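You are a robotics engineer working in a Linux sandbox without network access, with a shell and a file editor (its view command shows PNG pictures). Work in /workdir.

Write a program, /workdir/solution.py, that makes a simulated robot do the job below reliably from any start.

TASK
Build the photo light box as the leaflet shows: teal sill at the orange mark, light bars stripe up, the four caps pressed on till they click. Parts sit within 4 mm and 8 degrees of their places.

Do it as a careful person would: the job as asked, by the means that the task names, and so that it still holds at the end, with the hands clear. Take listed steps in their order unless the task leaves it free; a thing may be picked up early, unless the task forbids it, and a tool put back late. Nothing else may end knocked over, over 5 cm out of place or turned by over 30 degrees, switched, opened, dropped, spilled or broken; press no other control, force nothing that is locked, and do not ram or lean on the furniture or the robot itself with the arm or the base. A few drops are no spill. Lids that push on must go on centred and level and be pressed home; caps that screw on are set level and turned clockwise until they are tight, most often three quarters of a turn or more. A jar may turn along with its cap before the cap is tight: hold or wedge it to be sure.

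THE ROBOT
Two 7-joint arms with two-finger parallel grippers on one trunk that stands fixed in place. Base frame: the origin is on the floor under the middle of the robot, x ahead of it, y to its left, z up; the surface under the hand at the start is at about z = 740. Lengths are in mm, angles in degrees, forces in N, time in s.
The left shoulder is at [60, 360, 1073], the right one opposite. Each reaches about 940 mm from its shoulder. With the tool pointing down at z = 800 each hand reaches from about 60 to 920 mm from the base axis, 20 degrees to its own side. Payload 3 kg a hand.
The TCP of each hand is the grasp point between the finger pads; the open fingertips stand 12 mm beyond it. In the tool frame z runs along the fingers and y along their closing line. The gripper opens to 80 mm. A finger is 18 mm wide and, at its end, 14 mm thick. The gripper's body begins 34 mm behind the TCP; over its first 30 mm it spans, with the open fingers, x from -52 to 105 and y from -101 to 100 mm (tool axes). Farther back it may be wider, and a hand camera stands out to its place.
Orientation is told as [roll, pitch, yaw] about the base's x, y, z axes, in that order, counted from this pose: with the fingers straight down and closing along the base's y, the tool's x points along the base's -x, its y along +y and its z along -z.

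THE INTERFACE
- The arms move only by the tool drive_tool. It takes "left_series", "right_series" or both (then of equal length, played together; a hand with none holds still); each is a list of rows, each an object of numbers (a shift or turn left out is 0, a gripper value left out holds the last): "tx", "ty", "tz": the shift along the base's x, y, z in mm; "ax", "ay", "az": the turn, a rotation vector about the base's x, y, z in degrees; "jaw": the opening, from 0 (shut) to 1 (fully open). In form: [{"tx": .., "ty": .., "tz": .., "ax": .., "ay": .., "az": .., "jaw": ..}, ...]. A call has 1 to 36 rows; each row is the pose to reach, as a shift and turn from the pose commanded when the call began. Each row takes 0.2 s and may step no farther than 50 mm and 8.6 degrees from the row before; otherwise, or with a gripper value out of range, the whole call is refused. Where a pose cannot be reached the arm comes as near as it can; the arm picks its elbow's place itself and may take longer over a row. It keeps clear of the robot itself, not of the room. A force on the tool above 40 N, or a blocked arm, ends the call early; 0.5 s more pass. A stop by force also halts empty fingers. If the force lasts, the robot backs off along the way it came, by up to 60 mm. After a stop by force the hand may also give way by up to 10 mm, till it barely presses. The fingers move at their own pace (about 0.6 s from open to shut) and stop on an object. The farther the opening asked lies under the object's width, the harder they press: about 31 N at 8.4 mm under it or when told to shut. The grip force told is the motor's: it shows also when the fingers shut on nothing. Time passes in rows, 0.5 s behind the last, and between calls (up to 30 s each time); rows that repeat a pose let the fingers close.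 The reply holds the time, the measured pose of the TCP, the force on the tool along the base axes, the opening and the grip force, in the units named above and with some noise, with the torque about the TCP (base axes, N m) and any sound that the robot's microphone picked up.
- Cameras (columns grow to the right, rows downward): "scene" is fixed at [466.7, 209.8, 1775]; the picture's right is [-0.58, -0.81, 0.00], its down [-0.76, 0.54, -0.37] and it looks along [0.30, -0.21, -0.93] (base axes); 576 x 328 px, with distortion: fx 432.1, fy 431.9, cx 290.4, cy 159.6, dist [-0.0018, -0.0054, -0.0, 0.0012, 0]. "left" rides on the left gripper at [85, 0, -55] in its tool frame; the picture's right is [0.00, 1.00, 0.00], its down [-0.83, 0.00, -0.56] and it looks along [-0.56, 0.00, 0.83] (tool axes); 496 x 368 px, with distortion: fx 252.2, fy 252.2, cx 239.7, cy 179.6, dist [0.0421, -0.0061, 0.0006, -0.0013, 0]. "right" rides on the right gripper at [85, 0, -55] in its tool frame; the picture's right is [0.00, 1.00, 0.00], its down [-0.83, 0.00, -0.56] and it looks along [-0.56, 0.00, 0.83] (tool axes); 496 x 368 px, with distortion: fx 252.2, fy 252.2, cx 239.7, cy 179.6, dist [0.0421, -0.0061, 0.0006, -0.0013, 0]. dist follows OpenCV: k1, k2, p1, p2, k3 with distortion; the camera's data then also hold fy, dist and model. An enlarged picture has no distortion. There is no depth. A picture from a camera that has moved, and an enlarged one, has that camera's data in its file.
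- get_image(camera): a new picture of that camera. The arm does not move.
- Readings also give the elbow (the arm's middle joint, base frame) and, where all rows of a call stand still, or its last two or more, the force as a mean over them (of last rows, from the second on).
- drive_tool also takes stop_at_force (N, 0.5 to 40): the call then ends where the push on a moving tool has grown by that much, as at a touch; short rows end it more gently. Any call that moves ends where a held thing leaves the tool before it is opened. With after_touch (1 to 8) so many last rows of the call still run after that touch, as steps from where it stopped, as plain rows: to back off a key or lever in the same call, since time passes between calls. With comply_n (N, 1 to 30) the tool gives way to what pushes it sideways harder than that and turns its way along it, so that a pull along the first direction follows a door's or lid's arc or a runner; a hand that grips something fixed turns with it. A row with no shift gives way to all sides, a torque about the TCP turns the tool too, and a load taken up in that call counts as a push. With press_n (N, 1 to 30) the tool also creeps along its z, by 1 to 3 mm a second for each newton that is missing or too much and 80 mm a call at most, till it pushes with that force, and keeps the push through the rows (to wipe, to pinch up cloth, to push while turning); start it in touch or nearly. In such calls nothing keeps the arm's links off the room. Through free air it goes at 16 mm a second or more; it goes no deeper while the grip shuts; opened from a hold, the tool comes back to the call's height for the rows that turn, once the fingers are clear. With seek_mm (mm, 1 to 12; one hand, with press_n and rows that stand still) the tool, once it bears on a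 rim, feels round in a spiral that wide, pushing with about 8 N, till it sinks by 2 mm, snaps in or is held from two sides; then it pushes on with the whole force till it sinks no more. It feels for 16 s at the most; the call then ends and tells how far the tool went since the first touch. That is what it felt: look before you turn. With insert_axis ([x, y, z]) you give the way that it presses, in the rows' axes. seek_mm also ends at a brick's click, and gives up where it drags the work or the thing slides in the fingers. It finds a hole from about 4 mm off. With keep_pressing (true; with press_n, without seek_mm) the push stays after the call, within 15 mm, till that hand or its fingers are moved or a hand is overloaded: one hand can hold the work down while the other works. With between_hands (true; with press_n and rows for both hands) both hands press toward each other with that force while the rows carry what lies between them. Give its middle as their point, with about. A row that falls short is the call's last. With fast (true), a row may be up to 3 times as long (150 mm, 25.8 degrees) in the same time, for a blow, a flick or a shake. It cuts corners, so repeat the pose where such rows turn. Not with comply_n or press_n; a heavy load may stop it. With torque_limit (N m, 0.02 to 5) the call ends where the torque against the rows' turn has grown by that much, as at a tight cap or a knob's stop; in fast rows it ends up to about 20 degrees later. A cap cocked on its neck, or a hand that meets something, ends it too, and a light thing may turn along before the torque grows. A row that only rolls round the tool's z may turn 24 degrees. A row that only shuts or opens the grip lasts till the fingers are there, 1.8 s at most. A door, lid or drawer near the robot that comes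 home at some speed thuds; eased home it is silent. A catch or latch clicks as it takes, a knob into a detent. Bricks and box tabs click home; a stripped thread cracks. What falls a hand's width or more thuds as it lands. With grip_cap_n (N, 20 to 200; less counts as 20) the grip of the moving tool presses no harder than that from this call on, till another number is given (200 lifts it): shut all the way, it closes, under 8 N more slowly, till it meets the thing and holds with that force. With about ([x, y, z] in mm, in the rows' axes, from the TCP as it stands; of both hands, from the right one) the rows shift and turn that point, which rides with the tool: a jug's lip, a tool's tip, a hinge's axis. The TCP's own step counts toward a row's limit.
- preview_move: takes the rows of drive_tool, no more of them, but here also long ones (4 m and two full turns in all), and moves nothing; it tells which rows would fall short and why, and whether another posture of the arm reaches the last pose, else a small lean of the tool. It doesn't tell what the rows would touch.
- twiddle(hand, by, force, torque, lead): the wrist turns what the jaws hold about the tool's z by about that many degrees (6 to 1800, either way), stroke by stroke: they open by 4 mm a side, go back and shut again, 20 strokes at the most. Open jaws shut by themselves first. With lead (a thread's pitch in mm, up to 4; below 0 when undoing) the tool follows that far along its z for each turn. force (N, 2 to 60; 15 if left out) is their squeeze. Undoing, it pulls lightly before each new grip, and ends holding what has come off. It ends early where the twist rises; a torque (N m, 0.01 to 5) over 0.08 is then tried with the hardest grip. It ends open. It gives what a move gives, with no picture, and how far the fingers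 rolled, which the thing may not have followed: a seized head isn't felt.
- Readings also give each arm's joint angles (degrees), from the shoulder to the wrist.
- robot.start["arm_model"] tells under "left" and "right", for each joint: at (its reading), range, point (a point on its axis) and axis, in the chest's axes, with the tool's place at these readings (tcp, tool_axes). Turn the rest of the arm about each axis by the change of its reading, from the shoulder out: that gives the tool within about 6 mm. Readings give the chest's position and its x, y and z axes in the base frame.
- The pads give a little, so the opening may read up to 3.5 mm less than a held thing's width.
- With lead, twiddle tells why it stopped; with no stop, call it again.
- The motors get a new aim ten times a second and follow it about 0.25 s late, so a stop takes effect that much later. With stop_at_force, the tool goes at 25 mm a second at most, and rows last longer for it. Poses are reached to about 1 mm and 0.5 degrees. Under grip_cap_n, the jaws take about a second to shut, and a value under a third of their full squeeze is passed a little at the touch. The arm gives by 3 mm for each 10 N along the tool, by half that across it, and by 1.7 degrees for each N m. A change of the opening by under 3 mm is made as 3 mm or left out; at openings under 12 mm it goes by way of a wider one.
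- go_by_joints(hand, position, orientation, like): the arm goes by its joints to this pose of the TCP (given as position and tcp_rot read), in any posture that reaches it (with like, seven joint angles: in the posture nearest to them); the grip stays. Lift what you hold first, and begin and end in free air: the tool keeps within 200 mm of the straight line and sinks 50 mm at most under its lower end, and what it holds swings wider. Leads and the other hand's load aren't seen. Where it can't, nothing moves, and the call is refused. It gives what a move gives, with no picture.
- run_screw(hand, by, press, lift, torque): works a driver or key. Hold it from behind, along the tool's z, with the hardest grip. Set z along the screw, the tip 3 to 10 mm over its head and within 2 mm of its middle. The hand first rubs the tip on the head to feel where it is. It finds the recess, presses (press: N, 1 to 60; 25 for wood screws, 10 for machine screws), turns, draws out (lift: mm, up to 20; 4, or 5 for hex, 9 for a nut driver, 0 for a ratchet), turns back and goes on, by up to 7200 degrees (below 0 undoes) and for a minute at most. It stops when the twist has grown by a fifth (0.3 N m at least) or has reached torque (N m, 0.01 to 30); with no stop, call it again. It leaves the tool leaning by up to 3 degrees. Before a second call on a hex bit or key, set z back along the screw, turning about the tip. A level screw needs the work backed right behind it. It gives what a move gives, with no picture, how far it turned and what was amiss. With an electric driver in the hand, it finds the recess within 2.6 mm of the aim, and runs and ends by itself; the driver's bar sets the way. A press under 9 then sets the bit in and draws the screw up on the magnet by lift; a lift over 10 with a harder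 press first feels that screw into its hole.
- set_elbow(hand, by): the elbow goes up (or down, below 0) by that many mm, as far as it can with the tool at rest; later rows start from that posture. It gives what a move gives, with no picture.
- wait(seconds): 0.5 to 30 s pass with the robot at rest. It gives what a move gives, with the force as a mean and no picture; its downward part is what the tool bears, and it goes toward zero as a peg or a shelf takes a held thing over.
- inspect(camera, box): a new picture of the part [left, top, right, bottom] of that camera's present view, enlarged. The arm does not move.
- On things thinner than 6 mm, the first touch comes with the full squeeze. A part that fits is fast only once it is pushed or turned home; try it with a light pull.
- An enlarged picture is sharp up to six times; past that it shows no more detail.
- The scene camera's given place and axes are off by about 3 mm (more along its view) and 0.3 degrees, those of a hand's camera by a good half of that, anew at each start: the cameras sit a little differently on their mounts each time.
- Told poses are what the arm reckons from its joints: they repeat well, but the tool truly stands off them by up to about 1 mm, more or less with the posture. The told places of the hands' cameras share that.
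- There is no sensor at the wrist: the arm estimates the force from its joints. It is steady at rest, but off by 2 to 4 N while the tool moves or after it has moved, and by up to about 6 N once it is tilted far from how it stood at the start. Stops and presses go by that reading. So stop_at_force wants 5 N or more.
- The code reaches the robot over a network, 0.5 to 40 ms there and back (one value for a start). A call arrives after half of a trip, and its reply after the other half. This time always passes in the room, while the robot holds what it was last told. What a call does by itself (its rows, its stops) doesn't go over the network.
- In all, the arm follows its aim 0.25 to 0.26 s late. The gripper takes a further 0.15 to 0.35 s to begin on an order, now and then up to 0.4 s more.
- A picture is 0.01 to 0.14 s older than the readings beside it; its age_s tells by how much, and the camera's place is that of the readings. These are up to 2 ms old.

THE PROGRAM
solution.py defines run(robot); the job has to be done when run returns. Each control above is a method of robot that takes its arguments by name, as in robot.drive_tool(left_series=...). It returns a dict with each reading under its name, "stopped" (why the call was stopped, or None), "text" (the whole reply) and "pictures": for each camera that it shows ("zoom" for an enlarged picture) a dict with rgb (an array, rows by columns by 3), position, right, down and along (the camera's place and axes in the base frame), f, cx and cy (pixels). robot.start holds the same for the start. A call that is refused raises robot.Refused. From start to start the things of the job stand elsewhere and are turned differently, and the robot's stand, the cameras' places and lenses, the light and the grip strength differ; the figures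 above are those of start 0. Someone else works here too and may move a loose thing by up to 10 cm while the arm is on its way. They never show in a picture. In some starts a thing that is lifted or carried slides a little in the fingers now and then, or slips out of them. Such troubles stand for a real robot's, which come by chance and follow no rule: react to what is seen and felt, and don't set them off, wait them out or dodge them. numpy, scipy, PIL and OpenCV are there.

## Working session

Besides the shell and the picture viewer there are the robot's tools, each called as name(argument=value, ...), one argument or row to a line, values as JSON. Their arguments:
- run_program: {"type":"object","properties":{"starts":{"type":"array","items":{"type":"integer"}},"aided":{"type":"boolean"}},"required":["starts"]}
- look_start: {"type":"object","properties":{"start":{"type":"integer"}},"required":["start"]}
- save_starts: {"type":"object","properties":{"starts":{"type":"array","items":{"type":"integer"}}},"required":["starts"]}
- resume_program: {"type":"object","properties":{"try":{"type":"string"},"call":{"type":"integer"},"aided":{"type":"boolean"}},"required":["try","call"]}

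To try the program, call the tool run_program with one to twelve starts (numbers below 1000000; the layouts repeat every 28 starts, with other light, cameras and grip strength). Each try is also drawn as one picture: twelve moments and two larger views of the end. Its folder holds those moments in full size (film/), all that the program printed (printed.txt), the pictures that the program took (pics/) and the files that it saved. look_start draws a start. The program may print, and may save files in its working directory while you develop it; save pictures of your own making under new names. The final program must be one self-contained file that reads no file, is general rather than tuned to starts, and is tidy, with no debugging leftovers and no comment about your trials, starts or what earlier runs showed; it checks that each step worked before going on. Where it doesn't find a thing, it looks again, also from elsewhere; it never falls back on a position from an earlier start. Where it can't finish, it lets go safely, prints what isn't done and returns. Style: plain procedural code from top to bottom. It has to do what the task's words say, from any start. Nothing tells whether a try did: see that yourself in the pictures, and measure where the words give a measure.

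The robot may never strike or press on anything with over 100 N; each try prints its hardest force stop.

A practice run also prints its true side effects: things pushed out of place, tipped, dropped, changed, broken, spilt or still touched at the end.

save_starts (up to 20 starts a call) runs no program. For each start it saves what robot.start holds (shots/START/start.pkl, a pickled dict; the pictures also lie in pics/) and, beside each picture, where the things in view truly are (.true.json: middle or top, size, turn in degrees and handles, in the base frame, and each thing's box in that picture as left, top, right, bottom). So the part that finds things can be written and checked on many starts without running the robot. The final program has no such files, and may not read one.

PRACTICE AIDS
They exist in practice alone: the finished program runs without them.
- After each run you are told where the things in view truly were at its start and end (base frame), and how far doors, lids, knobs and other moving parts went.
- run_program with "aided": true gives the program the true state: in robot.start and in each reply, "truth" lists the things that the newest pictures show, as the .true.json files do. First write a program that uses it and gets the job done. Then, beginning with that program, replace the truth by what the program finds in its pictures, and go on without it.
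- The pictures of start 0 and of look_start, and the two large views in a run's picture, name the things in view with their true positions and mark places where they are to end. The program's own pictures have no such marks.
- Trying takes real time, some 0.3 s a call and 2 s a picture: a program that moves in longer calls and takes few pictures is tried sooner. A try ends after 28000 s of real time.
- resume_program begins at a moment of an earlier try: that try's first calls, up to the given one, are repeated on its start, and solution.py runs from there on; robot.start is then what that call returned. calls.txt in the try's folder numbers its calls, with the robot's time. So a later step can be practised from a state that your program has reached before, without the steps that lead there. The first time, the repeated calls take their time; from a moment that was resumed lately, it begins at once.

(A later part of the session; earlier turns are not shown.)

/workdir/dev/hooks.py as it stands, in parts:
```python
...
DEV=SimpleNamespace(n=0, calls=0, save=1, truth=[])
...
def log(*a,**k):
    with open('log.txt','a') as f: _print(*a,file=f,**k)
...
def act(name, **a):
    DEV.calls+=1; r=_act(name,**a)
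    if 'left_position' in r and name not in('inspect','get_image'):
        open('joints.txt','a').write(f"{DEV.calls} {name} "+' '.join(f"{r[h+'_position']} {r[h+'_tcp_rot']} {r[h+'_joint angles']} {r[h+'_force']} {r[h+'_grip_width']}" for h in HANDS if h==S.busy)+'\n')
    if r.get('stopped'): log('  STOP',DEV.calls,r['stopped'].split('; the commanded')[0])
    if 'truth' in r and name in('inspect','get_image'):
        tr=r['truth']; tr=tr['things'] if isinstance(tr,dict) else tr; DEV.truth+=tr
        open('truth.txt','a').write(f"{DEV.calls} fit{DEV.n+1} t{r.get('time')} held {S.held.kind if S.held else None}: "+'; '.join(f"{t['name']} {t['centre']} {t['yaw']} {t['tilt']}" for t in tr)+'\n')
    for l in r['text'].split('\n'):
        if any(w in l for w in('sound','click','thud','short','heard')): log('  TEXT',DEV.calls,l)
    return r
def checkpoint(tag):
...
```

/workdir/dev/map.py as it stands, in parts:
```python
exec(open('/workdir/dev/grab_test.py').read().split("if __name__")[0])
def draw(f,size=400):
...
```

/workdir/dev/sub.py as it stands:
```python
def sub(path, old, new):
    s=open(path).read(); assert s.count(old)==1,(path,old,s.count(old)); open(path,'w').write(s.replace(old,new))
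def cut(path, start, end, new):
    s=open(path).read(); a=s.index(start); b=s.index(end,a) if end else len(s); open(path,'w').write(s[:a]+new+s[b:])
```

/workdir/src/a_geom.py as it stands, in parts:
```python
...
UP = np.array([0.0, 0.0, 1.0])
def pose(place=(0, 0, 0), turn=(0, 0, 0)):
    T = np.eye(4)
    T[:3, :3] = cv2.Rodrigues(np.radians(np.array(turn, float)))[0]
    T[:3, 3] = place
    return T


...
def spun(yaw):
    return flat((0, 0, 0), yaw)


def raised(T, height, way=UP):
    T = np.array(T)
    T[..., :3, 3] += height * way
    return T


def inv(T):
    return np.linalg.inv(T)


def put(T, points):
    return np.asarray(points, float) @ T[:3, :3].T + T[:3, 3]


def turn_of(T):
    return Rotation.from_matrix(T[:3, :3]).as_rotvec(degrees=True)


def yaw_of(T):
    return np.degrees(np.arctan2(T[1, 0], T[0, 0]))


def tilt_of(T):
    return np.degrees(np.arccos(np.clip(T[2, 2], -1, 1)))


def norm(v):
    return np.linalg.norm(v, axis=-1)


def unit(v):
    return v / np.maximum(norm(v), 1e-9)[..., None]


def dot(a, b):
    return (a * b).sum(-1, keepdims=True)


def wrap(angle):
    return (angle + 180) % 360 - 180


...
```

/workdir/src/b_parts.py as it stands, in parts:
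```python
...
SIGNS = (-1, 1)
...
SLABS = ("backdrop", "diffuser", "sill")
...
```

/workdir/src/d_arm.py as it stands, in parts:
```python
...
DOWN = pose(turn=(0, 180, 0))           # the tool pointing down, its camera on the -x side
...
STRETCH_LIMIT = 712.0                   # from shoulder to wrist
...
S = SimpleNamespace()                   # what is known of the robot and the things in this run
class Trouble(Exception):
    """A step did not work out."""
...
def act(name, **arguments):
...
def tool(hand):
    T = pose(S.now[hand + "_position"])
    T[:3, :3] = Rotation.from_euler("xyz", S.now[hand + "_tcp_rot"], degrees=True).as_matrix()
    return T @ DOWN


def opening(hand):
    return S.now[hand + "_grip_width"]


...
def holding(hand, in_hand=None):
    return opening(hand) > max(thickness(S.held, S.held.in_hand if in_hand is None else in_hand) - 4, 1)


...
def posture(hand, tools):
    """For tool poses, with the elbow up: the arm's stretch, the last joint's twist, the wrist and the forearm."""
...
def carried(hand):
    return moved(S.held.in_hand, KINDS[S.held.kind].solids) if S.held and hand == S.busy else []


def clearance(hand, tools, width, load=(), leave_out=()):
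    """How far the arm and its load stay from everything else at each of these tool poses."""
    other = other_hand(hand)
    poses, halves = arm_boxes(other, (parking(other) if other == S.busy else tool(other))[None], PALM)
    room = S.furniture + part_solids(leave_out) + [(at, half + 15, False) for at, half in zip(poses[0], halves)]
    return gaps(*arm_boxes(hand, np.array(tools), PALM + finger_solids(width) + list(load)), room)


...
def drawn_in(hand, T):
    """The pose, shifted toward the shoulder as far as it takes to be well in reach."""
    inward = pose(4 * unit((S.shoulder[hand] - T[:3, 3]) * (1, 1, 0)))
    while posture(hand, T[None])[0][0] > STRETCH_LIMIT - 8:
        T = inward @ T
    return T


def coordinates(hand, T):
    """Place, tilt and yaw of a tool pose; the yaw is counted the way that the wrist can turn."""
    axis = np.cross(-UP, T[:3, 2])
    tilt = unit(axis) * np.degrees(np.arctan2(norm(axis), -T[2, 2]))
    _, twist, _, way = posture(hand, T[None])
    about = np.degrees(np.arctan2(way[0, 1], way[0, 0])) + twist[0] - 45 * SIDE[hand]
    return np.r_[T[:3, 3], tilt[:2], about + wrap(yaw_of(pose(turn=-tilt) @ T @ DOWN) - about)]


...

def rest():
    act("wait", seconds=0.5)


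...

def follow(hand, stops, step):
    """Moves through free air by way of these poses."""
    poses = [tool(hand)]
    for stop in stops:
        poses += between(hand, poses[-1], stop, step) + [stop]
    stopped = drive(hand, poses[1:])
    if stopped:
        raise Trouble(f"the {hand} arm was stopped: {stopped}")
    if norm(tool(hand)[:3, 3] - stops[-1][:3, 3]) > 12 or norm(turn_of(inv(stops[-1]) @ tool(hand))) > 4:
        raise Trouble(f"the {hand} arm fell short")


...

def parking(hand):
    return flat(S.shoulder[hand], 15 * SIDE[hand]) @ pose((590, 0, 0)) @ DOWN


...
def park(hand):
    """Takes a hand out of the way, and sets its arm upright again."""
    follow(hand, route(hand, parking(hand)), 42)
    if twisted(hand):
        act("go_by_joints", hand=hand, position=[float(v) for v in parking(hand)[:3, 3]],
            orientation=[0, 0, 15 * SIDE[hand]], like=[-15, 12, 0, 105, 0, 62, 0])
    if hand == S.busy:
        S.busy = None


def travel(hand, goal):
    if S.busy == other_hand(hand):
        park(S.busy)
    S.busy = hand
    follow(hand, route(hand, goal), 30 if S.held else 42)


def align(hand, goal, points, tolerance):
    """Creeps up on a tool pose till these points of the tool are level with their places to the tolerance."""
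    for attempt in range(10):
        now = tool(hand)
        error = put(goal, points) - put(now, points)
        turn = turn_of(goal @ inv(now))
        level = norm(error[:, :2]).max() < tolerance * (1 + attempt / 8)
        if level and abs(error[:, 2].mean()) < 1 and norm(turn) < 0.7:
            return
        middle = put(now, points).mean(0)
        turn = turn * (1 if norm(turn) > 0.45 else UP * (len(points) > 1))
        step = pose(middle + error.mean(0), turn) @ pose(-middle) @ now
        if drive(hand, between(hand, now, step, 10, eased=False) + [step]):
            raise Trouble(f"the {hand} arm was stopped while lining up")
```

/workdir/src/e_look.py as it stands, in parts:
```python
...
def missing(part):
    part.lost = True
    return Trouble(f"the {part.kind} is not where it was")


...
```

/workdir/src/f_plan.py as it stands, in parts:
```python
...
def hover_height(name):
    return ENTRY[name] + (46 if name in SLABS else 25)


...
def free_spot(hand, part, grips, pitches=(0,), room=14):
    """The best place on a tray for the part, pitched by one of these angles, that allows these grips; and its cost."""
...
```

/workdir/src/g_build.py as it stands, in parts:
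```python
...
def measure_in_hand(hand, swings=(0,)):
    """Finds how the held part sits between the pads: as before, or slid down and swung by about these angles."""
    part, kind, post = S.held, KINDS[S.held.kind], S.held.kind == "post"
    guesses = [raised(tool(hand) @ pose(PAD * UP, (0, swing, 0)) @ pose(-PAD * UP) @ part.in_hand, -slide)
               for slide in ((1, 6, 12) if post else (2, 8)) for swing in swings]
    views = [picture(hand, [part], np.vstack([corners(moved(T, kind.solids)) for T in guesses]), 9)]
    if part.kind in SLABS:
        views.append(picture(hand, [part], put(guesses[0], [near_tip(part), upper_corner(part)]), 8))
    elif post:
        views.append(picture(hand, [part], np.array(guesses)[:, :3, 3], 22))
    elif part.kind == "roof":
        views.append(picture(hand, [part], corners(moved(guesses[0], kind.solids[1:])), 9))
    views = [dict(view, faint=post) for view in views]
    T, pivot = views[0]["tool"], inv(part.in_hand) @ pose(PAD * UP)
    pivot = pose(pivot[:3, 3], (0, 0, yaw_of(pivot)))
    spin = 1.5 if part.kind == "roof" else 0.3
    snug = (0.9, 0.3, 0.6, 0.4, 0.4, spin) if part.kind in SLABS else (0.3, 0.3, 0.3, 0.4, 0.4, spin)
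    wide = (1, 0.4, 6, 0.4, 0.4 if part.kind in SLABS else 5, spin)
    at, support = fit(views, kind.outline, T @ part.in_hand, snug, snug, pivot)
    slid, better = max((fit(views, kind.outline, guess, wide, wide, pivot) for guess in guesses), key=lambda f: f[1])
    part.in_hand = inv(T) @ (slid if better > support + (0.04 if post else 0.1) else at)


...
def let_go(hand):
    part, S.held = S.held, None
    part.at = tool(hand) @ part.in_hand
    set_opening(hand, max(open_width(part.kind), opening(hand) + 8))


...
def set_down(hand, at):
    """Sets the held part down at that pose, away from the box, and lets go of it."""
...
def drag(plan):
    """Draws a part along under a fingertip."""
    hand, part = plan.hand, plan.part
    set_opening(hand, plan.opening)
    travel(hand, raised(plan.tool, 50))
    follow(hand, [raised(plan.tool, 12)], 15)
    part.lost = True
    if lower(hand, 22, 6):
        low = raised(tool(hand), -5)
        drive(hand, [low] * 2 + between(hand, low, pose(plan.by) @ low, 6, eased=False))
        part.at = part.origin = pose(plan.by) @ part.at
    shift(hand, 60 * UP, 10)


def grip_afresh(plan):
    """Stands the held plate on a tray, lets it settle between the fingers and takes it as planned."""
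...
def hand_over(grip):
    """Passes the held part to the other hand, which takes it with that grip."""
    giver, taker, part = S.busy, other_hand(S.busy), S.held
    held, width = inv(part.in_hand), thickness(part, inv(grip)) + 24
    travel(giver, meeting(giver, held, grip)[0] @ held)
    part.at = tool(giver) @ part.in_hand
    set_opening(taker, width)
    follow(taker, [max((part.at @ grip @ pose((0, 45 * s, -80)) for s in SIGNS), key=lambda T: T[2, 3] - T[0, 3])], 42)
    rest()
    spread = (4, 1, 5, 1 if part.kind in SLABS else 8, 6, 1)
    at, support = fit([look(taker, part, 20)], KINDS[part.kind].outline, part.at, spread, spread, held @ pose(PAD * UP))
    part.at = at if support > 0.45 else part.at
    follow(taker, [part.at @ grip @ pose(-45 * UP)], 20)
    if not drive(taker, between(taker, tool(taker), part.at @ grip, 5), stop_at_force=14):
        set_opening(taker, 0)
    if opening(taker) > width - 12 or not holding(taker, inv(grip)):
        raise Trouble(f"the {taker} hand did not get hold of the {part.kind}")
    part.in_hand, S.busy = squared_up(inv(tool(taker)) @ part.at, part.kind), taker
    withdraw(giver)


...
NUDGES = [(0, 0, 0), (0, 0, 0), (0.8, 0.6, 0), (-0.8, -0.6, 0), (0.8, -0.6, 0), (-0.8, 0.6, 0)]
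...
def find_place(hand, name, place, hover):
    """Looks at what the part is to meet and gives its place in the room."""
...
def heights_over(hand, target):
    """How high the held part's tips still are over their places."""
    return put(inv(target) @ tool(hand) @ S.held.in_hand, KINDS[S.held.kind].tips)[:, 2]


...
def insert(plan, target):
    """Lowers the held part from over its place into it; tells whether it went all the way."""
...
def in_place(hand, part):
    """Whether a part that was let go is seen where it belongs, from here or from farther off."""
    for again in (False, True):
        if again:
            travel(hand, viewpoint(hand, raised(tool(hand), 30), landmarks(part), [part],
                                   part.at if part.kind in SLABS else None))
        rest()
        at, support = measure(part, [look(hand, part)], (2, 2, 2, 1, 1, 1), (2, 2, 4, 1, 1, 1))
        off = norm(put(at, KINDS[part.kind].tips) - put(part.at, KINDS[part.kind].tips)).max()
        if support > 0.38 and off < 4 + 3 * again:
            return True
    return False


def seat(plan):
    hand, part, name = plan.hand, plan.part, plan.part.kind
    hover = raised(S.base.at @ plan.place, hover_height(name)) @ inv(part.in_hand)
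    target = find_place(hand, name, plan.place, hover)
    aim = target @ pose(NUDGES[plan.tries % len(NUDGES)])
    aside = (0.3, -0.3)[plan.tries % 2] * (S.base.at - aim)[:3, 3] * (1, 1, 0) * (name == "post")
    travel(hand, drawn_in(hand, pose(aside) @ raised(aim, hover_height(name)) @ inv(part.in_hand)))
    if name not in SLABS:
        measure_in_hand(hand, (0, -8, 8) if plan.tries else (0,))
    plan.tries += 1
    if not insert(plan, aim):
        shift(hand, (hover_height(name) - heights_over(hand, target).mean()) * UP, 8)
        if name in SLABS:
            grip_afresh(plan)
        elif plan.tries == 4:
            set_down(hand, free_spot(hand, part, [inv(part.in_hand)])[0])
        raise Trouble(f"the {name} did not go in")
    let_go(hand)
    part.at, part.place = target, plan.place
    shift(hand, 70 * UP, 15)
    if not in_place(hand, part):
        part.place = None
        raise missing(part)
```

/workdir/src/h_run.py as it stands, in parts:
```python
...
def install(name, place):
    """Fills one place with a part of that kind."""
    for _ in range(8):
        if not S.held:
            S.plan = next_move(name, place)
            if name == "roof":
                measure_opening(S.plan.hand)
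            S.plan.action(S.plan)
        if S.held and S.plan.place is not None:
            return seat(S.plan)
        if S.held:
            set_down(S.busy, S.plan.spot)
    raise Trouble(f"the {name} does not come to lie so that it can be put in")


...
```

```bash
cd /workdir && python3 - <<'E'
import sys; sys.path.insert(0,'dev')
from sub import *
f='src/d_arm.py'
cut(f,"def coordinates(hand, T):","def rest():",'''def coordinates(T):
    """Place, tilt and spin of a tool pose."""
    axis = np.cross(-UP, T[:3, 2])
    tilt = unit(axis) * np.degrees(np.arctan2(norm(axis), -T[2, 2]))
    return np.r_[T[:3, 3], tilt[:2], yaw_of(pose(turn=-tilt) @ T @ DOWN)]


def between(start, end, step, eased=False, laps=0):
    """Tool poses from start to end, at most step mm apart, spinning the short way round and so many laps more."""
    a, b = coordinates(start), coordinates(end)
    b[5] = a[5] + wrap(b[5] - a[5]) + 360 * laps
    rows = max(norm(b[:3] - a[:3]) / step, (norm(b[3:5] - a[3:5]) + abs(b[5] - a[5])) / min(8, step), 0.5)
    count = int(np.ceil(rows * 1.3 if eased else rows))
    t = np.arange(1, count + 1) / count
    t = np.r_[t - 0.045 * np.sin(2 * np.pi * t), 1] if eased else t
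    return [pose(c[:3], (c[3], c[4], 0)) @ spun(c[5]) @ DOWN for c in a + t[:, None] * (b - a)]


def through(start, stops, step, eased=False, laps=0):
    """Tool poses from start by way of the stops; the laps are made before the last leg."""
    poses = [start]
    for index, stop in enumerate(stops):
        poses += between(poses[-1], stop, step, eased, laps * (index == max(len(stops) - 2, 0)))
    return poses[1:]


def series(hand, start, poses):
    return {hand + "_series": [dict(zip(("tx", "ty", "tz", "ax", "ay", "az"),
                                        map(float, np.r_[(T - start)[:3, 3], turn_of(T @ inv(start))]))) for T in poses]}


def drive(hand, poses, **options):
    """Takes the tool through the poses; tells why it stopped early, if it did."""
    start = tool(hand)
    for first in range(0, len(poses), 36):
        reply = act("drive_tool", **series(hand, start, poses[first:first + 36]), **options)
        if S.held and not holding(S.busy):
            raise Trouble(f"the {S.held.kind} slipped out of the fingers")
        if reply["stopped"]:
            return reply["stopped"]
        start = poses[first:first + 36][-1]
    return None


def shift(hand, by, step, **options):
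    start = tool(hand)
    return drive(hand, between(start, pose(by) @ start, step), **options)


''')
cut(f,"def follow(hand, stops, step):","def parking(hand):",'''def follow(hand, stops, step, laps=0):
    """Moves through free air by way of these poses."""
    stopped = drive(hand, through(tool(hand), stops, step, True, laps))
    if stopped:
        raise Trouble(f"the {hand} arm was stopped: {stopped}")
    if norm(tool(hand)[:3, 3] - stops[-1][:3, 3]) > 12 or norm(turn_of(inv(stops[-1]) @ tool(hand))) > 4:
        raise Trouble(f"the {hand} arm fell short")


def detours(hand, start, goal):
    """The stops of ways to the goal: straight, over ever greater heights, and these again after a step aside."""
    yield [goal]
    for first in [[]] + [[pose(put(spun(way), (25, 0, 0))) @ start] for way in range(0, 360, 45)]:
        for height in np.arange(max(start[2, 3], goal[2, 3]), 1200, 30):
            yield first + [drawn_in(hand, raised(T, height - T[2, 3])) for T in (*(first or [start]), goal)] + [goal]


def route(hand, goal, laps):
    """The stops by way of which the hand gets to the goal with room to spare, if there are such."""
    start, width, load = tool(hand), opening(hand), carried(hand)
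    ends = clearance(hand, [start, goal], width, load)
    best, least = None, -12
    for stops in detours(hand, start, goal):
        if least >= (-3 if len(stops) == 4 else 0):
            break
        poses = np.array(through(start, stops, 12, False, laps))
        wanted = np.full(len(poses), 22.0)
        for end, gap in zip((start, goal), ends):
            aside = norm(poses[:, :2, 3] - end[:2, 3]) + 2 * norm(poses[:, :3, 0] - end[:3, 0]) * 50
            wanted = np.minimum(wanted, gap - 1.5 + 0.25 * aside)
        spare = (clearance(hand, poses, width, load) - wanted).min()
        spare = min(spare, STRETCH_LIMIT + 4 - posture(hand, poses)[0].max())
        if spare > least:
            best, least = stops, spare
    return best


def previewed(hand, stops, laps):
    """Whether the robot says that the arm can keep to that way."""
    poses = through(tool(hand), stops, 40, False, laps)
    rows = series(hand, tool(hand), poses[::-(len(poses) // 36 + 1)][::-1])
    return "fall short" not in act("preview_move", **rows)["text"]


def laps_to(hand, goal):
    """The two ways round to the goal, the likelier first: what suits the last joint or, with a straight wrist, the short."""
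    ends = np.array([tool(hand), goal])
    _, twist, _, way = posture(hand, ends)
    spins = np.degrees(np.arctan2(way[:, 1], way[:, 0])) + twist
    short = wrap(coordinates(goal)[5] - coordinates(ends[0])[5])
    laps = round((spins[1] - spins[0] - short) / 360) if dot(way, ends[:, :3, 2]).max() < 0.5 else 0
    return laps, 0 if laps else -np.sign(short)


def go_to(hand, goal, step=42):
    """Takes the tool to the goal by a free way, best by one that the arm can keep to throughout."""
    ways = []
    for laps in laps_to(hand, goal):
        stops = route(hand, goal, laps)
        if stops and previewed(hand, stops, laps):
            return follow(hand, stops, step, laps)
        ways.append((stops, step, laps))
    if not ways[0][0]:
        raise Trouble(f"the {hand} hand has no free way")
    return follow(hand, *ways[0])


''')
sub(f,"    follow(hand, route(hand, parking(hand)), 42)\n","    go_to(hand, parking(hand))\n")
sub(f,"    follow(hand, route(hand, goal), 30 if S.held else 42)\n","    go_to(hand, goal, 30 if S.held else 42)\n")
sub(f,"between(hand, now, step, 10, eased=False)","between(now, step, 10)")
f='src/g_build.py'
sub(f,"between(hand, low, pose(plan.by) @ low, 6, eased=False)","between(low, pose(plan.by) @ low, 6)")
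sub(f,"between(taker, tool(taker), part.at @ grip, 5)","between(tool(taker), part.at @ grip, 5, True)")
sub(f,"follow(taker, [max((part.at @ grip @ pose((0, 45 * s, -80)) for s in SIGNS), key=lambda T: T[2, 3] - T[0, 3])], 42)","go_to(taker, max((part.at @ grip @ pose((0, 45 * s, -80)) for s in SIGNS), key=lambda T: T[2, 3] - T[0, 3]))")
sub(f,"""    part.in_hand = inv(T) @ (slid if better > support + (0.04 if post else 0.1) else at)
""","""    if max(support, better) < 0.45 and len(swings) < 4:
        measure_in_hand(hand, range(-40, 41, 10))
    elif max(support, better) > 0.3:
        part.in_hand = inv(T) @ (slid if better > support + (0.04 if post else 0.1) else at)
""")
sub(f,"if support > 0.38 and off < 4 + 3 * again:","if support > (0.42 if part.kind in SLABS else 0.55) and off < 4 + 3 * again:")
cut(f,"def seat(plan):",None,'''def seat(plan):
    hand, part, name = plan.hand, plan.part, plan.part.kind
    nudge, before = NUDGES[plan.tries % len(NUDGES)], part.in_hand
    plan.tries += 1
    target = find_place(hand, name, plan.place, raised(S.base.at @ plan.place, hover_height(name)) @ inv(before))
    aim = target @ pose(nudge)
    aside = (-0.3, 0.3)[plan.tries % 2] * (S.base.at - aim)[:3, 3] * (1, 1, 0) * (name == "post")
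    travel(hand, drawn_in(hand, pose(aside) @ raised(aim, hover_height(name)) @ inv(before)))
    if name not in SLABS:
        measure_in_hand(hand, (0, -8, 8) if plan.tries > 1 else (0,))
    if norm(turn_of(inv(before) @ part.in_hand)) > 12:
        raise Trouble(f"the {name} has swung in the fingers")
    if not insert(plan, aim):
        shift(hand, (hover_height(name) - heights_over(hand, target).mean()) * UP, 8)
        if name in SLABS:
            grip_afresh(plan)
        raise Trouble(f"the {name} did not go in")
    let_go(hand)
    part.at, part.place = target, plan.place
    shift(hand, 70 * UP, 15)
    if not in_place(hand, part):
        part.place = None
        raise missing(part)


''')
f='src/h_run.py'
sub(f,"""        if S.held and S.plan.place is not None:
            return seat(S.plan)
        if S.held:
            set_down(S.busy, S.plan.spot)
""","""        if S.held and S.plan.place is None:
            set_down(S.busy, S.plan.spot)
        elif S.held and (S.plan.tries < 4 or name in SLABS):
            return seat(S.plan)
        elif S.held:
            set_down(S.busy, free_spot(S.busy, S.held, [inv(S.held.in_hand)])[0])
""")
E
cat >> dev/hooks.py <<'E'
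_previewed=previewed
def previewed(hand,stops,laps):
    DEV.text=''; r=_previewed(hand,stops,laps)
    if not r or len(stops)==4: log('  PREVIEW',DEV.calls,hand,len(stops),'laps',laps,'tilts',round(180-tilt_of(tool(hand))),round(180-tilt_of(stops[-1])),DEV.text[:170])
    return r
E
python3 - <<'E'
import sys; sys.path.insert(0,'/workdir/dev')
from sub import *
sub('/workdir/dev/hooks.py',"    for l in r['text'].split('\\n'):\n","    DEV.text=r['text']\n    for l in r['text'].split('\\n') if name!='preview_move' else ():\n")
E
awk 'length>120{print FILENAME":"FNR":"$0}' src/*.py; cat dev/map.py | head -30
```

```text
src/d_arm.py:153:                                        map(float, np.r_[(T - start)[:3, 3], turn_of(T @ inv(start))]))) for T in poses]}
src/d_arm.py:227:    """The two ways round to the goal, the likelier first: what suits the last joint or, with a straight wrist, the short."""
exec(open('/workdir/dev/grab_test.py').read().split("if __name__")[0])
def draw(f,size=400):
    load_state(f); P=[q for q in S.parts if q.spread[0]==3 and q.place is None]; c=P[-1].at[:2,3] if P else S.base.at[:2,3]
    c=(c+S.base.at[:2,3]*0.3)/1.3; im=np.full((size,size,3),235,np.uint8); k=size/520
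    def poly(solid,col,t):
        p=(corners([solid])[:,:2]-c)[:,::-1]*-k+size/2; cv2.polylines(im,[cv2.convexHull((p*16).astype(np.int32))],True,col,t,cv2.LINE_AA,4)
    for s in S.furniture[1:]: poly(s,(90,150,180),1)
    for q in S.parts:
        for s in moved(q.at,KINDS[q.kind].solids): poly(s,(0,0,255) if any(q is p for p in P) else (0,0,0),1)
    for h in HANDS:
        cv2.circle(im,tuple(((S.shoulder[h][:2]-c)[::-1]*-k+size/2).astype(int).tolist()),int(790*k),(0,160,0),1)
    cv2.putText(im,f[5:-4][-22:]+' '+' '.join(f'{p.kind} {tilt_of(p.at):.0f} z{(p.at@KINDS[p.kind].solids[0][0])[2,3]:.0f}' for p in P),(2,12),0,0.38,(255,0,255),1); return im
ims=[draw(f) for f in sys.argv[1:]]; n=min(4,len(ims)); ims+=[ims[0]*0]*(-len(ims)%n)
cv2.imwrite('/tmp/m.png',np.vstack([np.hstack(ims[i:i+n]) for i in range(0,len(ims),n)]))
```

```bash
cd /workdir && python3 - <<'E'
import sys; sys.path.insert(0,'dev')
from sub import *
f='src/d_arm.py'
cut(f,"def series(hand, start, poses):","def drive(",'''def series(hand, start, poses):
    """The rows that take the hand from start through the poses."""
    rows = [np.r_[(T - start)[:3, 3], turn_of(T @ inv(start))].tolist() for T in poses]
    return {hand + "_series": [dict(zip(("tx", "ty", "tz", "ax", "ay", "az"), row)) for row in rows]}


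''')
sub(f,'"""The two ways round to the goal, the likelier first: what suits the last joint or, with a straight wrist, the short."""','"""The two ways round to the goal. First is the one that suits the last joint; with a straight wrist, the short."""')
E
ls runs/037_start143/state_7* runs/037_start140/state_[4-7]*; python3 dev/map.py runs/037_start143/state_778.pkl runs/037_start140/state_527.pkl runs/037_start140/state_602.pkl runs/037_start145/state_587.pkl; grep -n "" runs/037_start140/log.txt | sed -n '/FORCED DROP diffuser/,/SALVAGED/p' | grep -v checkpoint | cut -c1-140
```

```text
runs/037_start140/state_453.pkl
runs/037_start140/state_493.pkl
runs/037_start140/state_499.pkl
runs/037_start140/state_527.pkl
runs/037_start140/state_540.pkl
runs/037_start140/state_568.pkl
runs/037_start140/state_574.pkl
runs/037_start140/state_602.pkl
runs/037_start140/state_615.pkl
runs/037_start140/state_643.pkl
runs/037_start140/state_657.pkl
runs/037_start140/state_685.pkl
runs/037_start140/state_699.pkl
runs/037_start140/state_727.pkl
runs/037_start140/state_733.pkl
runs/037_start140/state_761.pkl
runs/037_start143/state_725.pkl
runs/037_start143/state_753.pkl
runs/037_start143/state_778.pkl
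162:FORCED DROP diffuser 8 280
163:PRINT again 281 the diffuser slipped out of the fingers
165:FOUND diffuser [797.01 285.75 816.79] tilt 83 54s ('err', array([-5.99, -6.25, 16.79]), 39)
167:  choose took 6s
168:GRAB diffuser left cost 10 skew 20 lean 20 depth 17 rise 16 upright True open 22 tooltilt 56 edge [824.33 330.68 872.21] call 388
169:  fit133 measure sup 0.60 at [794.46 232.64 816.59] d [ 5.49 -3.24 -0.29] [ 1.41  0.39 -1.09]
170:  fit134 measure sup 0.10 at [794.19 232.21 816.23] d [-0.39 -0.11 -0.48] [ 0.02 -0.01  0.02]
171:PRINT again 396 the diffuser is not where it was
173:FOUND diffuser [796.94 294.08 804.53] tilt 31 32s ('err', array([-6.06,  2.08,  4.53]), 39)
175:PLAN diffuser left 33.0 0 [-15.   0.  99.] -4 0
176:  fit135 measure sup 0.77 at [825.84 293.33 747.01] d [-1.53  3.13  0.4 ] [-3.88 -0.2  -0.16]
177:  fit136 measure sup 0.55 at [826.41 292.82 747.2 ] d [0.49 0.58 0.22] [-0.12  0.   -0.08]
178:  fit137 measure sup 0.53 at [826.36 293.43 747.16] d [-0.12  0.51  0.19] [-0.22 -0.01 -0.02]
179:  fit138 measure_in_hand sup 0.60 at [819.35 292.56 775.31] d [-0.34  0.15  0.23] [-0.13 -0.08 -0.2 ]
180:  fit139 measure_in_hand sup 0.95 at [820.18 293.34 778.72] d [-0.36  0.41  5.82] [-0.29 -0.07 -0.04]
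181:  fit140 measure_in_hand sup 0.58 at [819.01 292.2  773.58] d [-0.69  1.1   6.4 ] [-0.01  0.41 -0.17]
182:PRINT again 463 the left hand has no free way
183:  fit141 measure sup 0.76 at [750.93  44.79 746.24] d [ 0.03 -0.32  0.22] [-0.44  0.13 -0.2 ]
184:  fit142 measure sup 0.88 at [602.94  66.1  746.49] d [ 0.04 -0.68  2.3 ] [-0.07  0.09  0.11]
185:  fit143 follow_slide sup 0.95 at [676.62  56.08 923.95] d [-0.08 -0.   -0.05] [-0. -0.  0.]
186:  fit144 follow_slide sup 0.98 at [675.98  56.17 922.86] d [0.58 0.   0.36] [-0.  0.  0.]
187:   lowered [-69.57  -0.46 109.57  69.43   0.12 110.03] [2.6, -1.0, -0.2]
188:   lowered [-70.18   0.35  91.07  68.82   0.69  91.53] [2.1, -1.8, -0.6]
189:  fit145 follow_slide sup 0.99 at [677.65  55.26 863.68] d [0.02 0.   0.01] [-0.  0.  0.]
190:   lowered [-70.79   0.19  -0.05  68.21   0.53  -0.56] [1.5, -0.3, 4.8]
191:  fit146 measure sup 0.96 at [677.07  55.85 771.2 ] d [-0.    0.02 -1.17] [-0.01  0.01  0.18]
193:GRAB diffuser left cost 5 skew 30 lean 0 depth 17 rise 15 upright True open 25 tooltilt 2 edge [823.85 294.94 849.6 ] call 493
194:  fit147 measure sup 0.43 at [770.06 296.52 761.44] d [3.22 1.13 1.76] [ 0.45  1.25 -0.77]
195:PRINT again 497 the diffuser is not where it was
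197:FOUND diffuser [844.86 290.18 764.01] tilt 90 16s ('err', array([-0.14,  0.18,  1.01]), 90)
199:  choose took 6s
200:GRAB diffuser left cost 32 skew 65 lean 0 depth 7 rise 126 upright False open 33 tooltilt 25 edge [820.61 360.19 764.07] call 527
201:  fit148 measure sup 0.88 at [792.59 291.14 763.41] d [-0.12 -0.77  0.22] [-0.17 -0.32 -0.28]
202:  fit149 measure sup 0.83 at [792.88 291.49 763.16] d [ 0.36 -0.25  0.28] [ 0.03 -0.06  0.11]
203:  fit150 measure sup 0.76 at [792.87 291.42 762.92] d [ 0.29 -0.49  0.28] [-0.15 -0.14 -0.  ]
204:PRINT again 538 the diffuser is not where it was
206:FOUND diffuser [840.22 275.79 763.36] tilt 90 21s ('err', array([0.22, 0.79, 0.36]), 90)
208:  choose took 9s
209:DRAG diffuser left by [-45.   0.   0.] open 0 tooltilt 18 call 568
210:  STOP 572 stopped in row 12 (left hand): the force on the tool changed by as much as was asked
212:FOUND diffuser [795.98 275.13 763.12] tilt 90 20s ('err', array([-0.02,  0.13,  0.12]), 90)
214:  choose took 7s
215:GRAB diffuser left cost 34 skew -65 lean 0 depth 7 rise 126 upright False open 33 tooltilt 25 edge [764.49 208.07 763.38] call 602
216:  fit151 measure sup 0.79 at [743.7  279.32 762.59] d [-0.28 -0.52  0.05] [-0.16  0.21  0.63]
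217:  fit152 measure sup 0.65 at [744.87 280.22 761.8 ] d [ 0.98 -0.8   1.09] [-0.37 -0.09 -0.1 ]
218:  fit153 measure sup 0.69 at [743.58 279.3  763.12] d [-0.02  0.53 -0.11] [ 0.17  0.05 -0.27]
219:PRINT again 613 the diffuser is not where it was
221:FOUND diffuser [798.   290.99 763.56] tilt 90 21s ('err', array([-0.  , -0.01,  0.56]), 90)
223:GRAB diffuser left cost 33 skew 65 lean 0 depth 7 rise 126 upright False open 33 tooltilt 25 edge [790.38 361.25 763.37] call 643
224:  fit154 measure sup 0.80 at [746.2  294.97 762.42] d [ 0.11 -1.2   0.56] [-0.38 -0.28 -0.3 ]
225:  fit155 measure sup 0.80 at [746.15 295.06 763.18] d [ 0.08  0.76 -0.05] [0.25 0.03 0.24]
226:  fit156 measure sup 0.77 at [746.1  295.06 763.01] d [ 0.08  0.59 -0.11] [0.24 0.01 0.14]
227:PRINT again 655 the diffuser is not where it was
229:FOUND diffuser [799.43 268.8  763.98] tilt 90 17s ('err', array([ 0.43, -0.2 ,  0.98]), 90)
231:GRAB diffuser left cost 40 skew -65 lean 0 depth 7 rise 126 upright False open 33 tooltilt 25 edge [808.22 198.68 764.34] call 685
232:  fit157 measure sup 0.87 at [851.83 265.3  762.99] d [ 0.47 -1.31 -0.01] [-0.49  0.02 -0.48]
233:  fit158 measure sup 0.75 at [851.73 266.36 763.03] d [-1.06  0.04  0.16] [ 0.15 -0.08  0.32]
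234:  fit159 measure sup 0.79 at [851.75 265.33 763.07] d [-0.03  0.08  0.09] [0.18 0.02 0.09]
235:PRINT again 697 the diffuser is not where it was
237:FOUND diffuser [795.58 285.1  763.28] tilt 90 16s ('err', array([-0.42,  0.1 ,  0.28]), 90)
239:  choose took 10s
240:DRAG diffuser left by [-7.81 44.32  0.  ] open 0 tooltilt 0 call 727
241:  STOP 731 stopped in row 13 (left hand): the force on the tool changed by as much as was asked
243:FOUND diffuser [788.75 328.49 763.02] tilt 89 22s ('err', array([-0.25,  0.49,  0.02]), 89)
245:GRAB diffuser left cost 21 skew -60 lean 0 depth 12 rise 90 upright True open 38 tooltilt 32 edge [734.54 381.5  772.45] call 761
246:  fit160 measure sup 0.84 at [736.22 326.93 761.84] d [-0.12 -0.7  -0.05] [-0.22  0.26 -0.03]
247:  fit161 measure sup 0.86 at [736.33 326.81 762.39] d [-0.02  0.56  0.11] [ 0.17 -0.19  0.18]
248:  fit162 measure sup 0.73 at [736.37 326.89 761.95] d [-0.02  0.12  0.15] [ 0.   -0.1   0.05]
249:  STOP 774 stopped in row 21 (left hand): the force on the tool changed by as much as was asked
250:  fit163 measure sup 0.96 at [793.46 264.4  747.49] d [10.36 -0.96 -0.  ] [-0.12 -0.04 -0.23]
251:  fit164 measure sup 0.98 at [793.91 264.27 747.48] d [ 0.11 -0.51 -0.01] [-0.37 -0.05 -0.04]
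252:  fit165 measure_in_hand sup 0.90 at [793.75 264.52 777.69] d [0.13 0.21 0.16] [ 0.21 -0.33 -0.17]
253:  fit166 measure_in_hand sup 0.89 at [793.75 264.5  777.52] d [0.03 0.21 2.  ] [ 0.27  0.12 -0.14]
254:  fit167 measure_in_hand sup 0.89 at [793.74 264.46 777.31] d [-0.07  0.2   7.8 ] [ 0.27  0.08 -0.14]
255:SALVAGED 786
```

View /tmp/m.png

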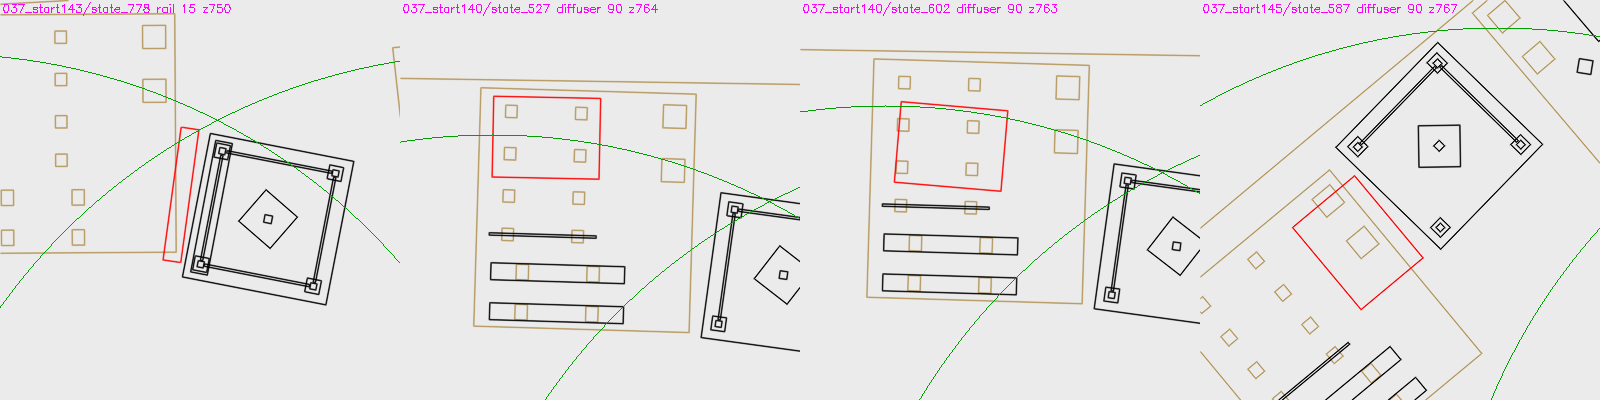

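```bash
cd /workdir && wc -l src/*.py && cat src/d_arm.py
```

```text
    10 src/a_doc.py
   120 src/a_geom.py
   169 src/b_parts.py
   141 src/c_fit.py
   290 src/d_arm.py
   325 src/e_look.py
   210 src/e_lost.py
   297 src/f_plan.py
   497 src/g_build.py
   125 src/h_run.py
  2184 total
# ---------------------------------------------------------------- the arms

HANDS = ("left", "right")
SIDE = dict(left=1, right=-1)
DOWN = pose(turn=(0, 180, 0))           # the tool pointing down, its camera on the -x side
PAD = 3.2                               # the middle of the pads lies so far beyond the TCP
PAD_TIP = 8.8                           # and the fingertips so far beyond that
STRETCH_LIMIT = 712.0                   # from shoulder to wrist
TWIST_LIMIT = 158.0                     # the last joint, from the middle of its range
PALM = [block(23, 103, (-34, -60)), block(32, 103, (-60, -104)), block((-53, -30), 16, (-44, -84)),
        (pose((94, 0, -67), (0, -34, 0)), np.array([13.0, 14, 13]), False),
        (pose((56, 0, -84), (0, -22, 0)), np.array([32.0, 7, 6]), False),
        block(45, 45, (-104, -255)), block(28, 92, (-104, -160))]

S = SimpleNamespace()                   # what is known of the robot and the things in this run


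class Trouble(Exception):
    """A step did not work out."""


class Stuck(Trouble):
    """A part lies where no hand can take it."""


def act(name, **arguments):
    try:
        reply = getattr(S.robot, name)(**arguments)
    except S.robot.Refused as refusal:
        raise Trouble(f"{name} was refused: {refusal}") from None
    if "left_position" in reply:
        S.now = reply
    S.heard += [text for text in reply["text"].splitlines() if text.startswith("heard")]
    return reply


def tool(hand):
    T = pose(S.now[hand + "_position"])
    T[:3, :3] = Rotation.from_euler("xyz", S.now[hand + "_tcp_rot"], degrees=True).as_matrix()
    return T @ DOWN


def opening(hand):
    return S.now[hand + "_grip_width"]


def other_hand(hand):
    return HANDS[hand == "left"]


def thickness(part, in_hand):
    """How thick the part is between the pads."""
    half = KINDS[part.kind].solids[0][1]
    return 2 * half[np.abs(in_hand[1, :3]).argmax()] if part.kind in SLABS + BEAMS else KINDS[part.kind].width


def holding(hand, in_hand=None):
    return opening(hand) > max(thickness(S.held, S.held.in_hand if in_hand is None else in_hand) - 4, 1)


def finger_solids(width):
    return [solid for s in SIGNS for solid in (
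        block(9.5, (s * (width / 2 - 1), s * (width / 2 + 14.5)), (-6, 12)),
        block(11, (s * (width / 2 + 5), s * (width / 2 + 21)), (-6, -16)),
        block(11, (s * (width / 2 + 8), s * (width / 2 + 27)), (-16, -34)))]


def posture(hand, tools):
    """For tool poses, with the elbow up: the arm's stretch, the last joint's twist, the wrist and the forearm."""
    z = tools[:, :3, 2]
    hub = tools[:, :3, 3] - 207 * z - S.shoulder[hand]
    forearm = unit(hub)
    for _ in range(3):
        outward = unit(forearm - dot(forearm, z) * z)
        wrist = hub - 88 * outward
        span, way = norm(wrist), unit(wrist)
        dip = np.arccos(np.clip((393 ** 2 + span ** 2 - 327 ** 2) / (786 * span), -1, 1))[:, None] + 0.21
        forearm = np.cos(dip) * way + np.sin(dip) * unit(way[:, 2:] * way - UP)
    x = tools[:, :3, 0]
    twist = np.degrees(np.arctan2(dot(np.cross(outward, x), z), -dot(outward, x)))[:, 0]
    return span, wrap(twist + 45 * SIDE[hand]), wrist + S.shoulder[hand], way


def arm_boxes(hand, tools, solids):
    """The boxes of the solids that ride on the tool, and of the wrist and forearm, at these tool poses."""
    _, _, wrist, way = posture(hand, tools)
    link = np.tile(np.eye(4), (len(tools), 1, 1))
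    along = unit(way - 0.2 * UP)
    across = unit(np.cross(UP, along))
    link[:, :3] = np.stack([along, across, np.cross(along, across), wrist - 90 * along], -1)
    poses = np.concatenate([tools[:, None] @ np.array([s[0] for s in solids]), link[:, None]], 1)
    return poses, np.array([s[1] for s in solids] + [(155, 75, 58)])


def part_solids(leave_out=()):
    return [solid for part in S.parts if not (part.lost or any(part is other for other in (S.held, *leave_out)))
            for solid in moved(part.at, KINDS[part.kind].solids)]


def carried(hand):
    return moved(S.held.in_hand, KINDS[S.held.kind].solids) if S.held and hand == S.busy else []


def clearance(hand, tools, width, load=(), leave_out=()):
    """How far the arm and its load stay from everything else at each of these tool poses."""
    other = other_hand(hand)
    poses, halves = arm_boxes(other, (parking(other) if other == S.busy else tool(other))[None], PALM)
    room = S.furniture + part_solids(leave_out) + [(at, half + 15, False) for at, half in zip(poses[0], halves)]
    return gaps(*arm_boxes(hand, np.array(tools), PALM + finger_solids(width) + list(load)), room)


def in_reach(hand, tools, spare=0.0):
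    span, twist, _, _ = posture(hand, np.array(tools))
    return (span < STRETCH_LIMIT - spare) & (np.abs(twist) < TWIST_LIMIT - spare)


def drawn_in(hand, T):
    """The pose, shifted toward the shoulder as far as it takes to be well in reach."""
    inward = pose(4 * unit((S.shoulder[hand] - T[:3, 3]) * (1, 1, 0)))
    while posture(hand, T[None])[0][0] > STRETCH_LIMIT - 8:
        T = inward @ T
    return T


def coordinates(T):
    """Place, tilt and spin of a tool pose."""
    axis = np.cross(-UP, T[:3, 2])
    tilt = unit(axis) * np.degrees(np.arctan2(norm(axis), -T[2, 2]))
    return np.r_[T[:3, 3], tilt[:2], yaw_of(pose(turn=-tilt) @ T @ DOWN)]


def between(start, end, step, eased=False, laps=0):
    """Tool poses from start to end, at most step mm apart, spinning the short way round and so many laps more."""
    a, b = coordinates(start), coordinates(end)
    b[5] = a[5] + wrap(b[5] - a[5]) + 360 * laps
    rows = max(norm(b[:3] - a[:3]) / step, (norm(b[3:5] - a[3:5]) + abs(b[5] - a[5])) / min(8, step), 0.5)
    count = int(np.ceil(rows * 1.3 if eased else rows))
    t = np.arange(1, count + 1) / count
    t = np.r_[t - 0.045 * np.sin(2 * np.pi * t), 1] if eased else t
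    return [pose(c[:3], (c[3], c[4], 0)) @ spun(c[5]) @ DOWN for c in a + t[:, None] * (b - a)]


def through(start, stops, step, eased=False, laps=0):
    """Tool poses from start by way of the stops; the laps are made before the last leg."""
    poses = [start]
    for index, stop in enumerate(stops):
        poses += between(poses[-1], stop, step, eased, laps * (index == max(len(stops) - 2, 0)))
    return poses[1:]


def series(hand, start, poses):
    """The rows that take the hand from start through the poses."""
    rows = [np.r_[(T - start)[:3, 3], turn_of(T @ inv(start))].tolist() for T in poses]
    return {hand + "_series": [dict(zip(("tx", "ty", "tz", "ax", "ay", "az"), row)) for row in rows]}


def drive(hand, poses, **options):
    """Takes the tool through the poses; tells why it stopped early, if it did."""
    start = tool(hand)
    for first in range(0, len(poses), 36):
        reply = act("drive_tool", **series(hand, start, poses[first:first + 36]), **options)
        if S.held and not holding(S.busy):
            raise Trouble(f"the {S.held.kind} slipped out of the fingers")
        if reply["stopped"]:
            return reply["stopped"]
        start = poses[first:first + 36][-1]
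    return None


def shift(hand, by, step, **options):
    start = tool(hand)
    return drive(hand, between(start, pose(by) @ start, step), **options)


def rest():
    act("wait", seconds=0.5)


def set_opening(hand, width):
    act("drive_tool", **{hand + "_series": [dict(jaw=float(np.clip(width / 80, 0, 1)))] * 2})


def follow(hand, stops, step, laps=0):
    """Moves through free air by way of these poses."""
    stopped = drive(hand, through(tool(hand), stops, step, True, laps))
    if stopped:
        raise Trouble(f"the {hand} arm was stopped: {stopped}")
    if norm(tool(hand)[:3, 3] - stops[-1][:3, 3]) > 12 or norm(turn_of(inv(stops[-1]) @ tool(hand))) > 4:
        raise Trouble(f"the {hand} arm fell short")


def detours(hand, start, goal):
    """The stops of ways to the goal: straight, over ever greater heights, and these again after a step aside."""
    yield [goal]
    for first in [[]] + [[pose(put(spun(way), (25, 0, 0))) @ start] for way in range(0, 360, 45)]:
        for height in np.arange(max(start[2, 3], goal[2, 3]), 1200, 30):
            yield first + [drawn_in(hand, raised(T, height - T[2, 3])) for T in (*(first or [start]), goal)] + [goal]


def route(hand, goal, laps):
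    """The stops by way of which the hand gets to the goal with room to spare, if there are such."""
    start, width, load = tool(hand), opening(hand), carried(hand)
    ends = clearance(hand, [start, goal], width, load)
    best, least = None, -12
    for stops in detours(hand, start, goal):
        if least >= (-3 if len(stops) == 4 else 0):
            break
        poses = np.array(through(start, stops, 12, False, laps))
        wanted = np.full(len(poses), 22.0)
        for end, gap in zip((start, goal), ends):
            aside = norm(poses[:, :2, 3] - end[:2, 3]) + 2 * norm(poses[:, :3, 0] - end[:3, 0]) * 50
            wanted = np.minimum(wanted, gap - 1.5 + 0.25 * aside)
        spare = (clearance(hand, poses, width, load) - wanted).min()
        spare = min(spare, STRETCH_LIMIT + 4 - posture(hand, poses)[0].max())
        if spare > least:
            best, least = stops, spare
    return best


def previewed(hand, stops, laps):
    """Whether the robot says that the arm can keep to that way."""
    poses = through(tool(hand), stops, 40, False, laps)
    rows = series(hand, tool(hand), poses[::-(len(poses) // 36 + 1)][::-1])
    return "fall short" not in act("preview_move", **rows)["text"]


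def laps_to(hand, goal):
    """The two ways round to the goal. First is the one that suits the last joint; with a straight wrist, the short."""
    ends = np.array([tool(hand), goal])
    _, twist, _, way = posture(hand, ends)
    spins = np.degrees(np.arctan2(way[:, 1], way[:, 0])) + twist
    short = wrap(coordinates(goal)[5] - coordinates(ends[0])[5])
    laps = round((spins[1] - spins[0] - short) / 360) if dot(way, ends[:, :3, 2]).max() < 0.5 else 0
    return laps, 0 if laps else -np.sign(short)


def go_to(hand, goal, step=42):
    """Takes the tool to the goal by a free way, best by one that the arm can keep to throughout."""
    ways = []
    for laps in laps_to(hand, goal):
        stops = route(hand, goal, laps)
        if stops and previewed(hand, stops, laps):
            return follow(hand, stops, step, laps)
        ways.append((stops, step, laps))
    if not ways[0][0]:
        raise Trouble(f"the {hand} hand has no free way")
    return follow(hand, *ways[0])


def parking(hand):
    return flat(S.shoulder[hand], 15 * SIDE[hand]) @ pose((590, 0, 0)) @ DOWN


def twisted(hand):
    return abs(S.now[hand + "_joint angles"][2]) > 25


def park(hand):
    """Takes a hand out of the way, and sets its arm upright again."""
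    go_to(hand, parking(hand))
    if twisted(hand):
        act("go_by_joints", hand=hand, position=[float(v) for v in parking(hand)[:3, 3]],
            orientation=[0, 0, 15 * SIDE[hand]], like=[-15, 12, 0, 105, 0, 62, 0])
    if hand == S.busy:
        S.busy = None


def travel(hand, goal):
    if S.busy == other_hand(hand):
        park(S.busy)
    S.busy = hand
    go_to(hand, goal, 30 if S.held else 42)


def align(hand, goal, points, tolerance):
    """Creeps up on a tool pose till these points of the tool are level with their places to the tolerance."""
    for attempt in range(10):
        now = tool(hand)
        error = put(goal, points) - put(now, points)
        turn = turn_of(goal @ inv(now))
        level = norm(error[:, :2]).max() < tolerance * (1 + attempt / 8)
        if level and abs(error[:, 2].mean()) < 1 and norm(turn) < 0.7:
            return
        middle = put(now, points).mean(0)
        turn = turn * (1 if norm(turn) > 0.45 else UP * (len(points) > 1))
        step = pose(middle + error.mean(0), turn) @ pose(-middle) @ now
        if drive(hand, between(now, step, 10) + [step]):
            raise Trouble(f"the {hand} arm was stopped while lining up")
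```

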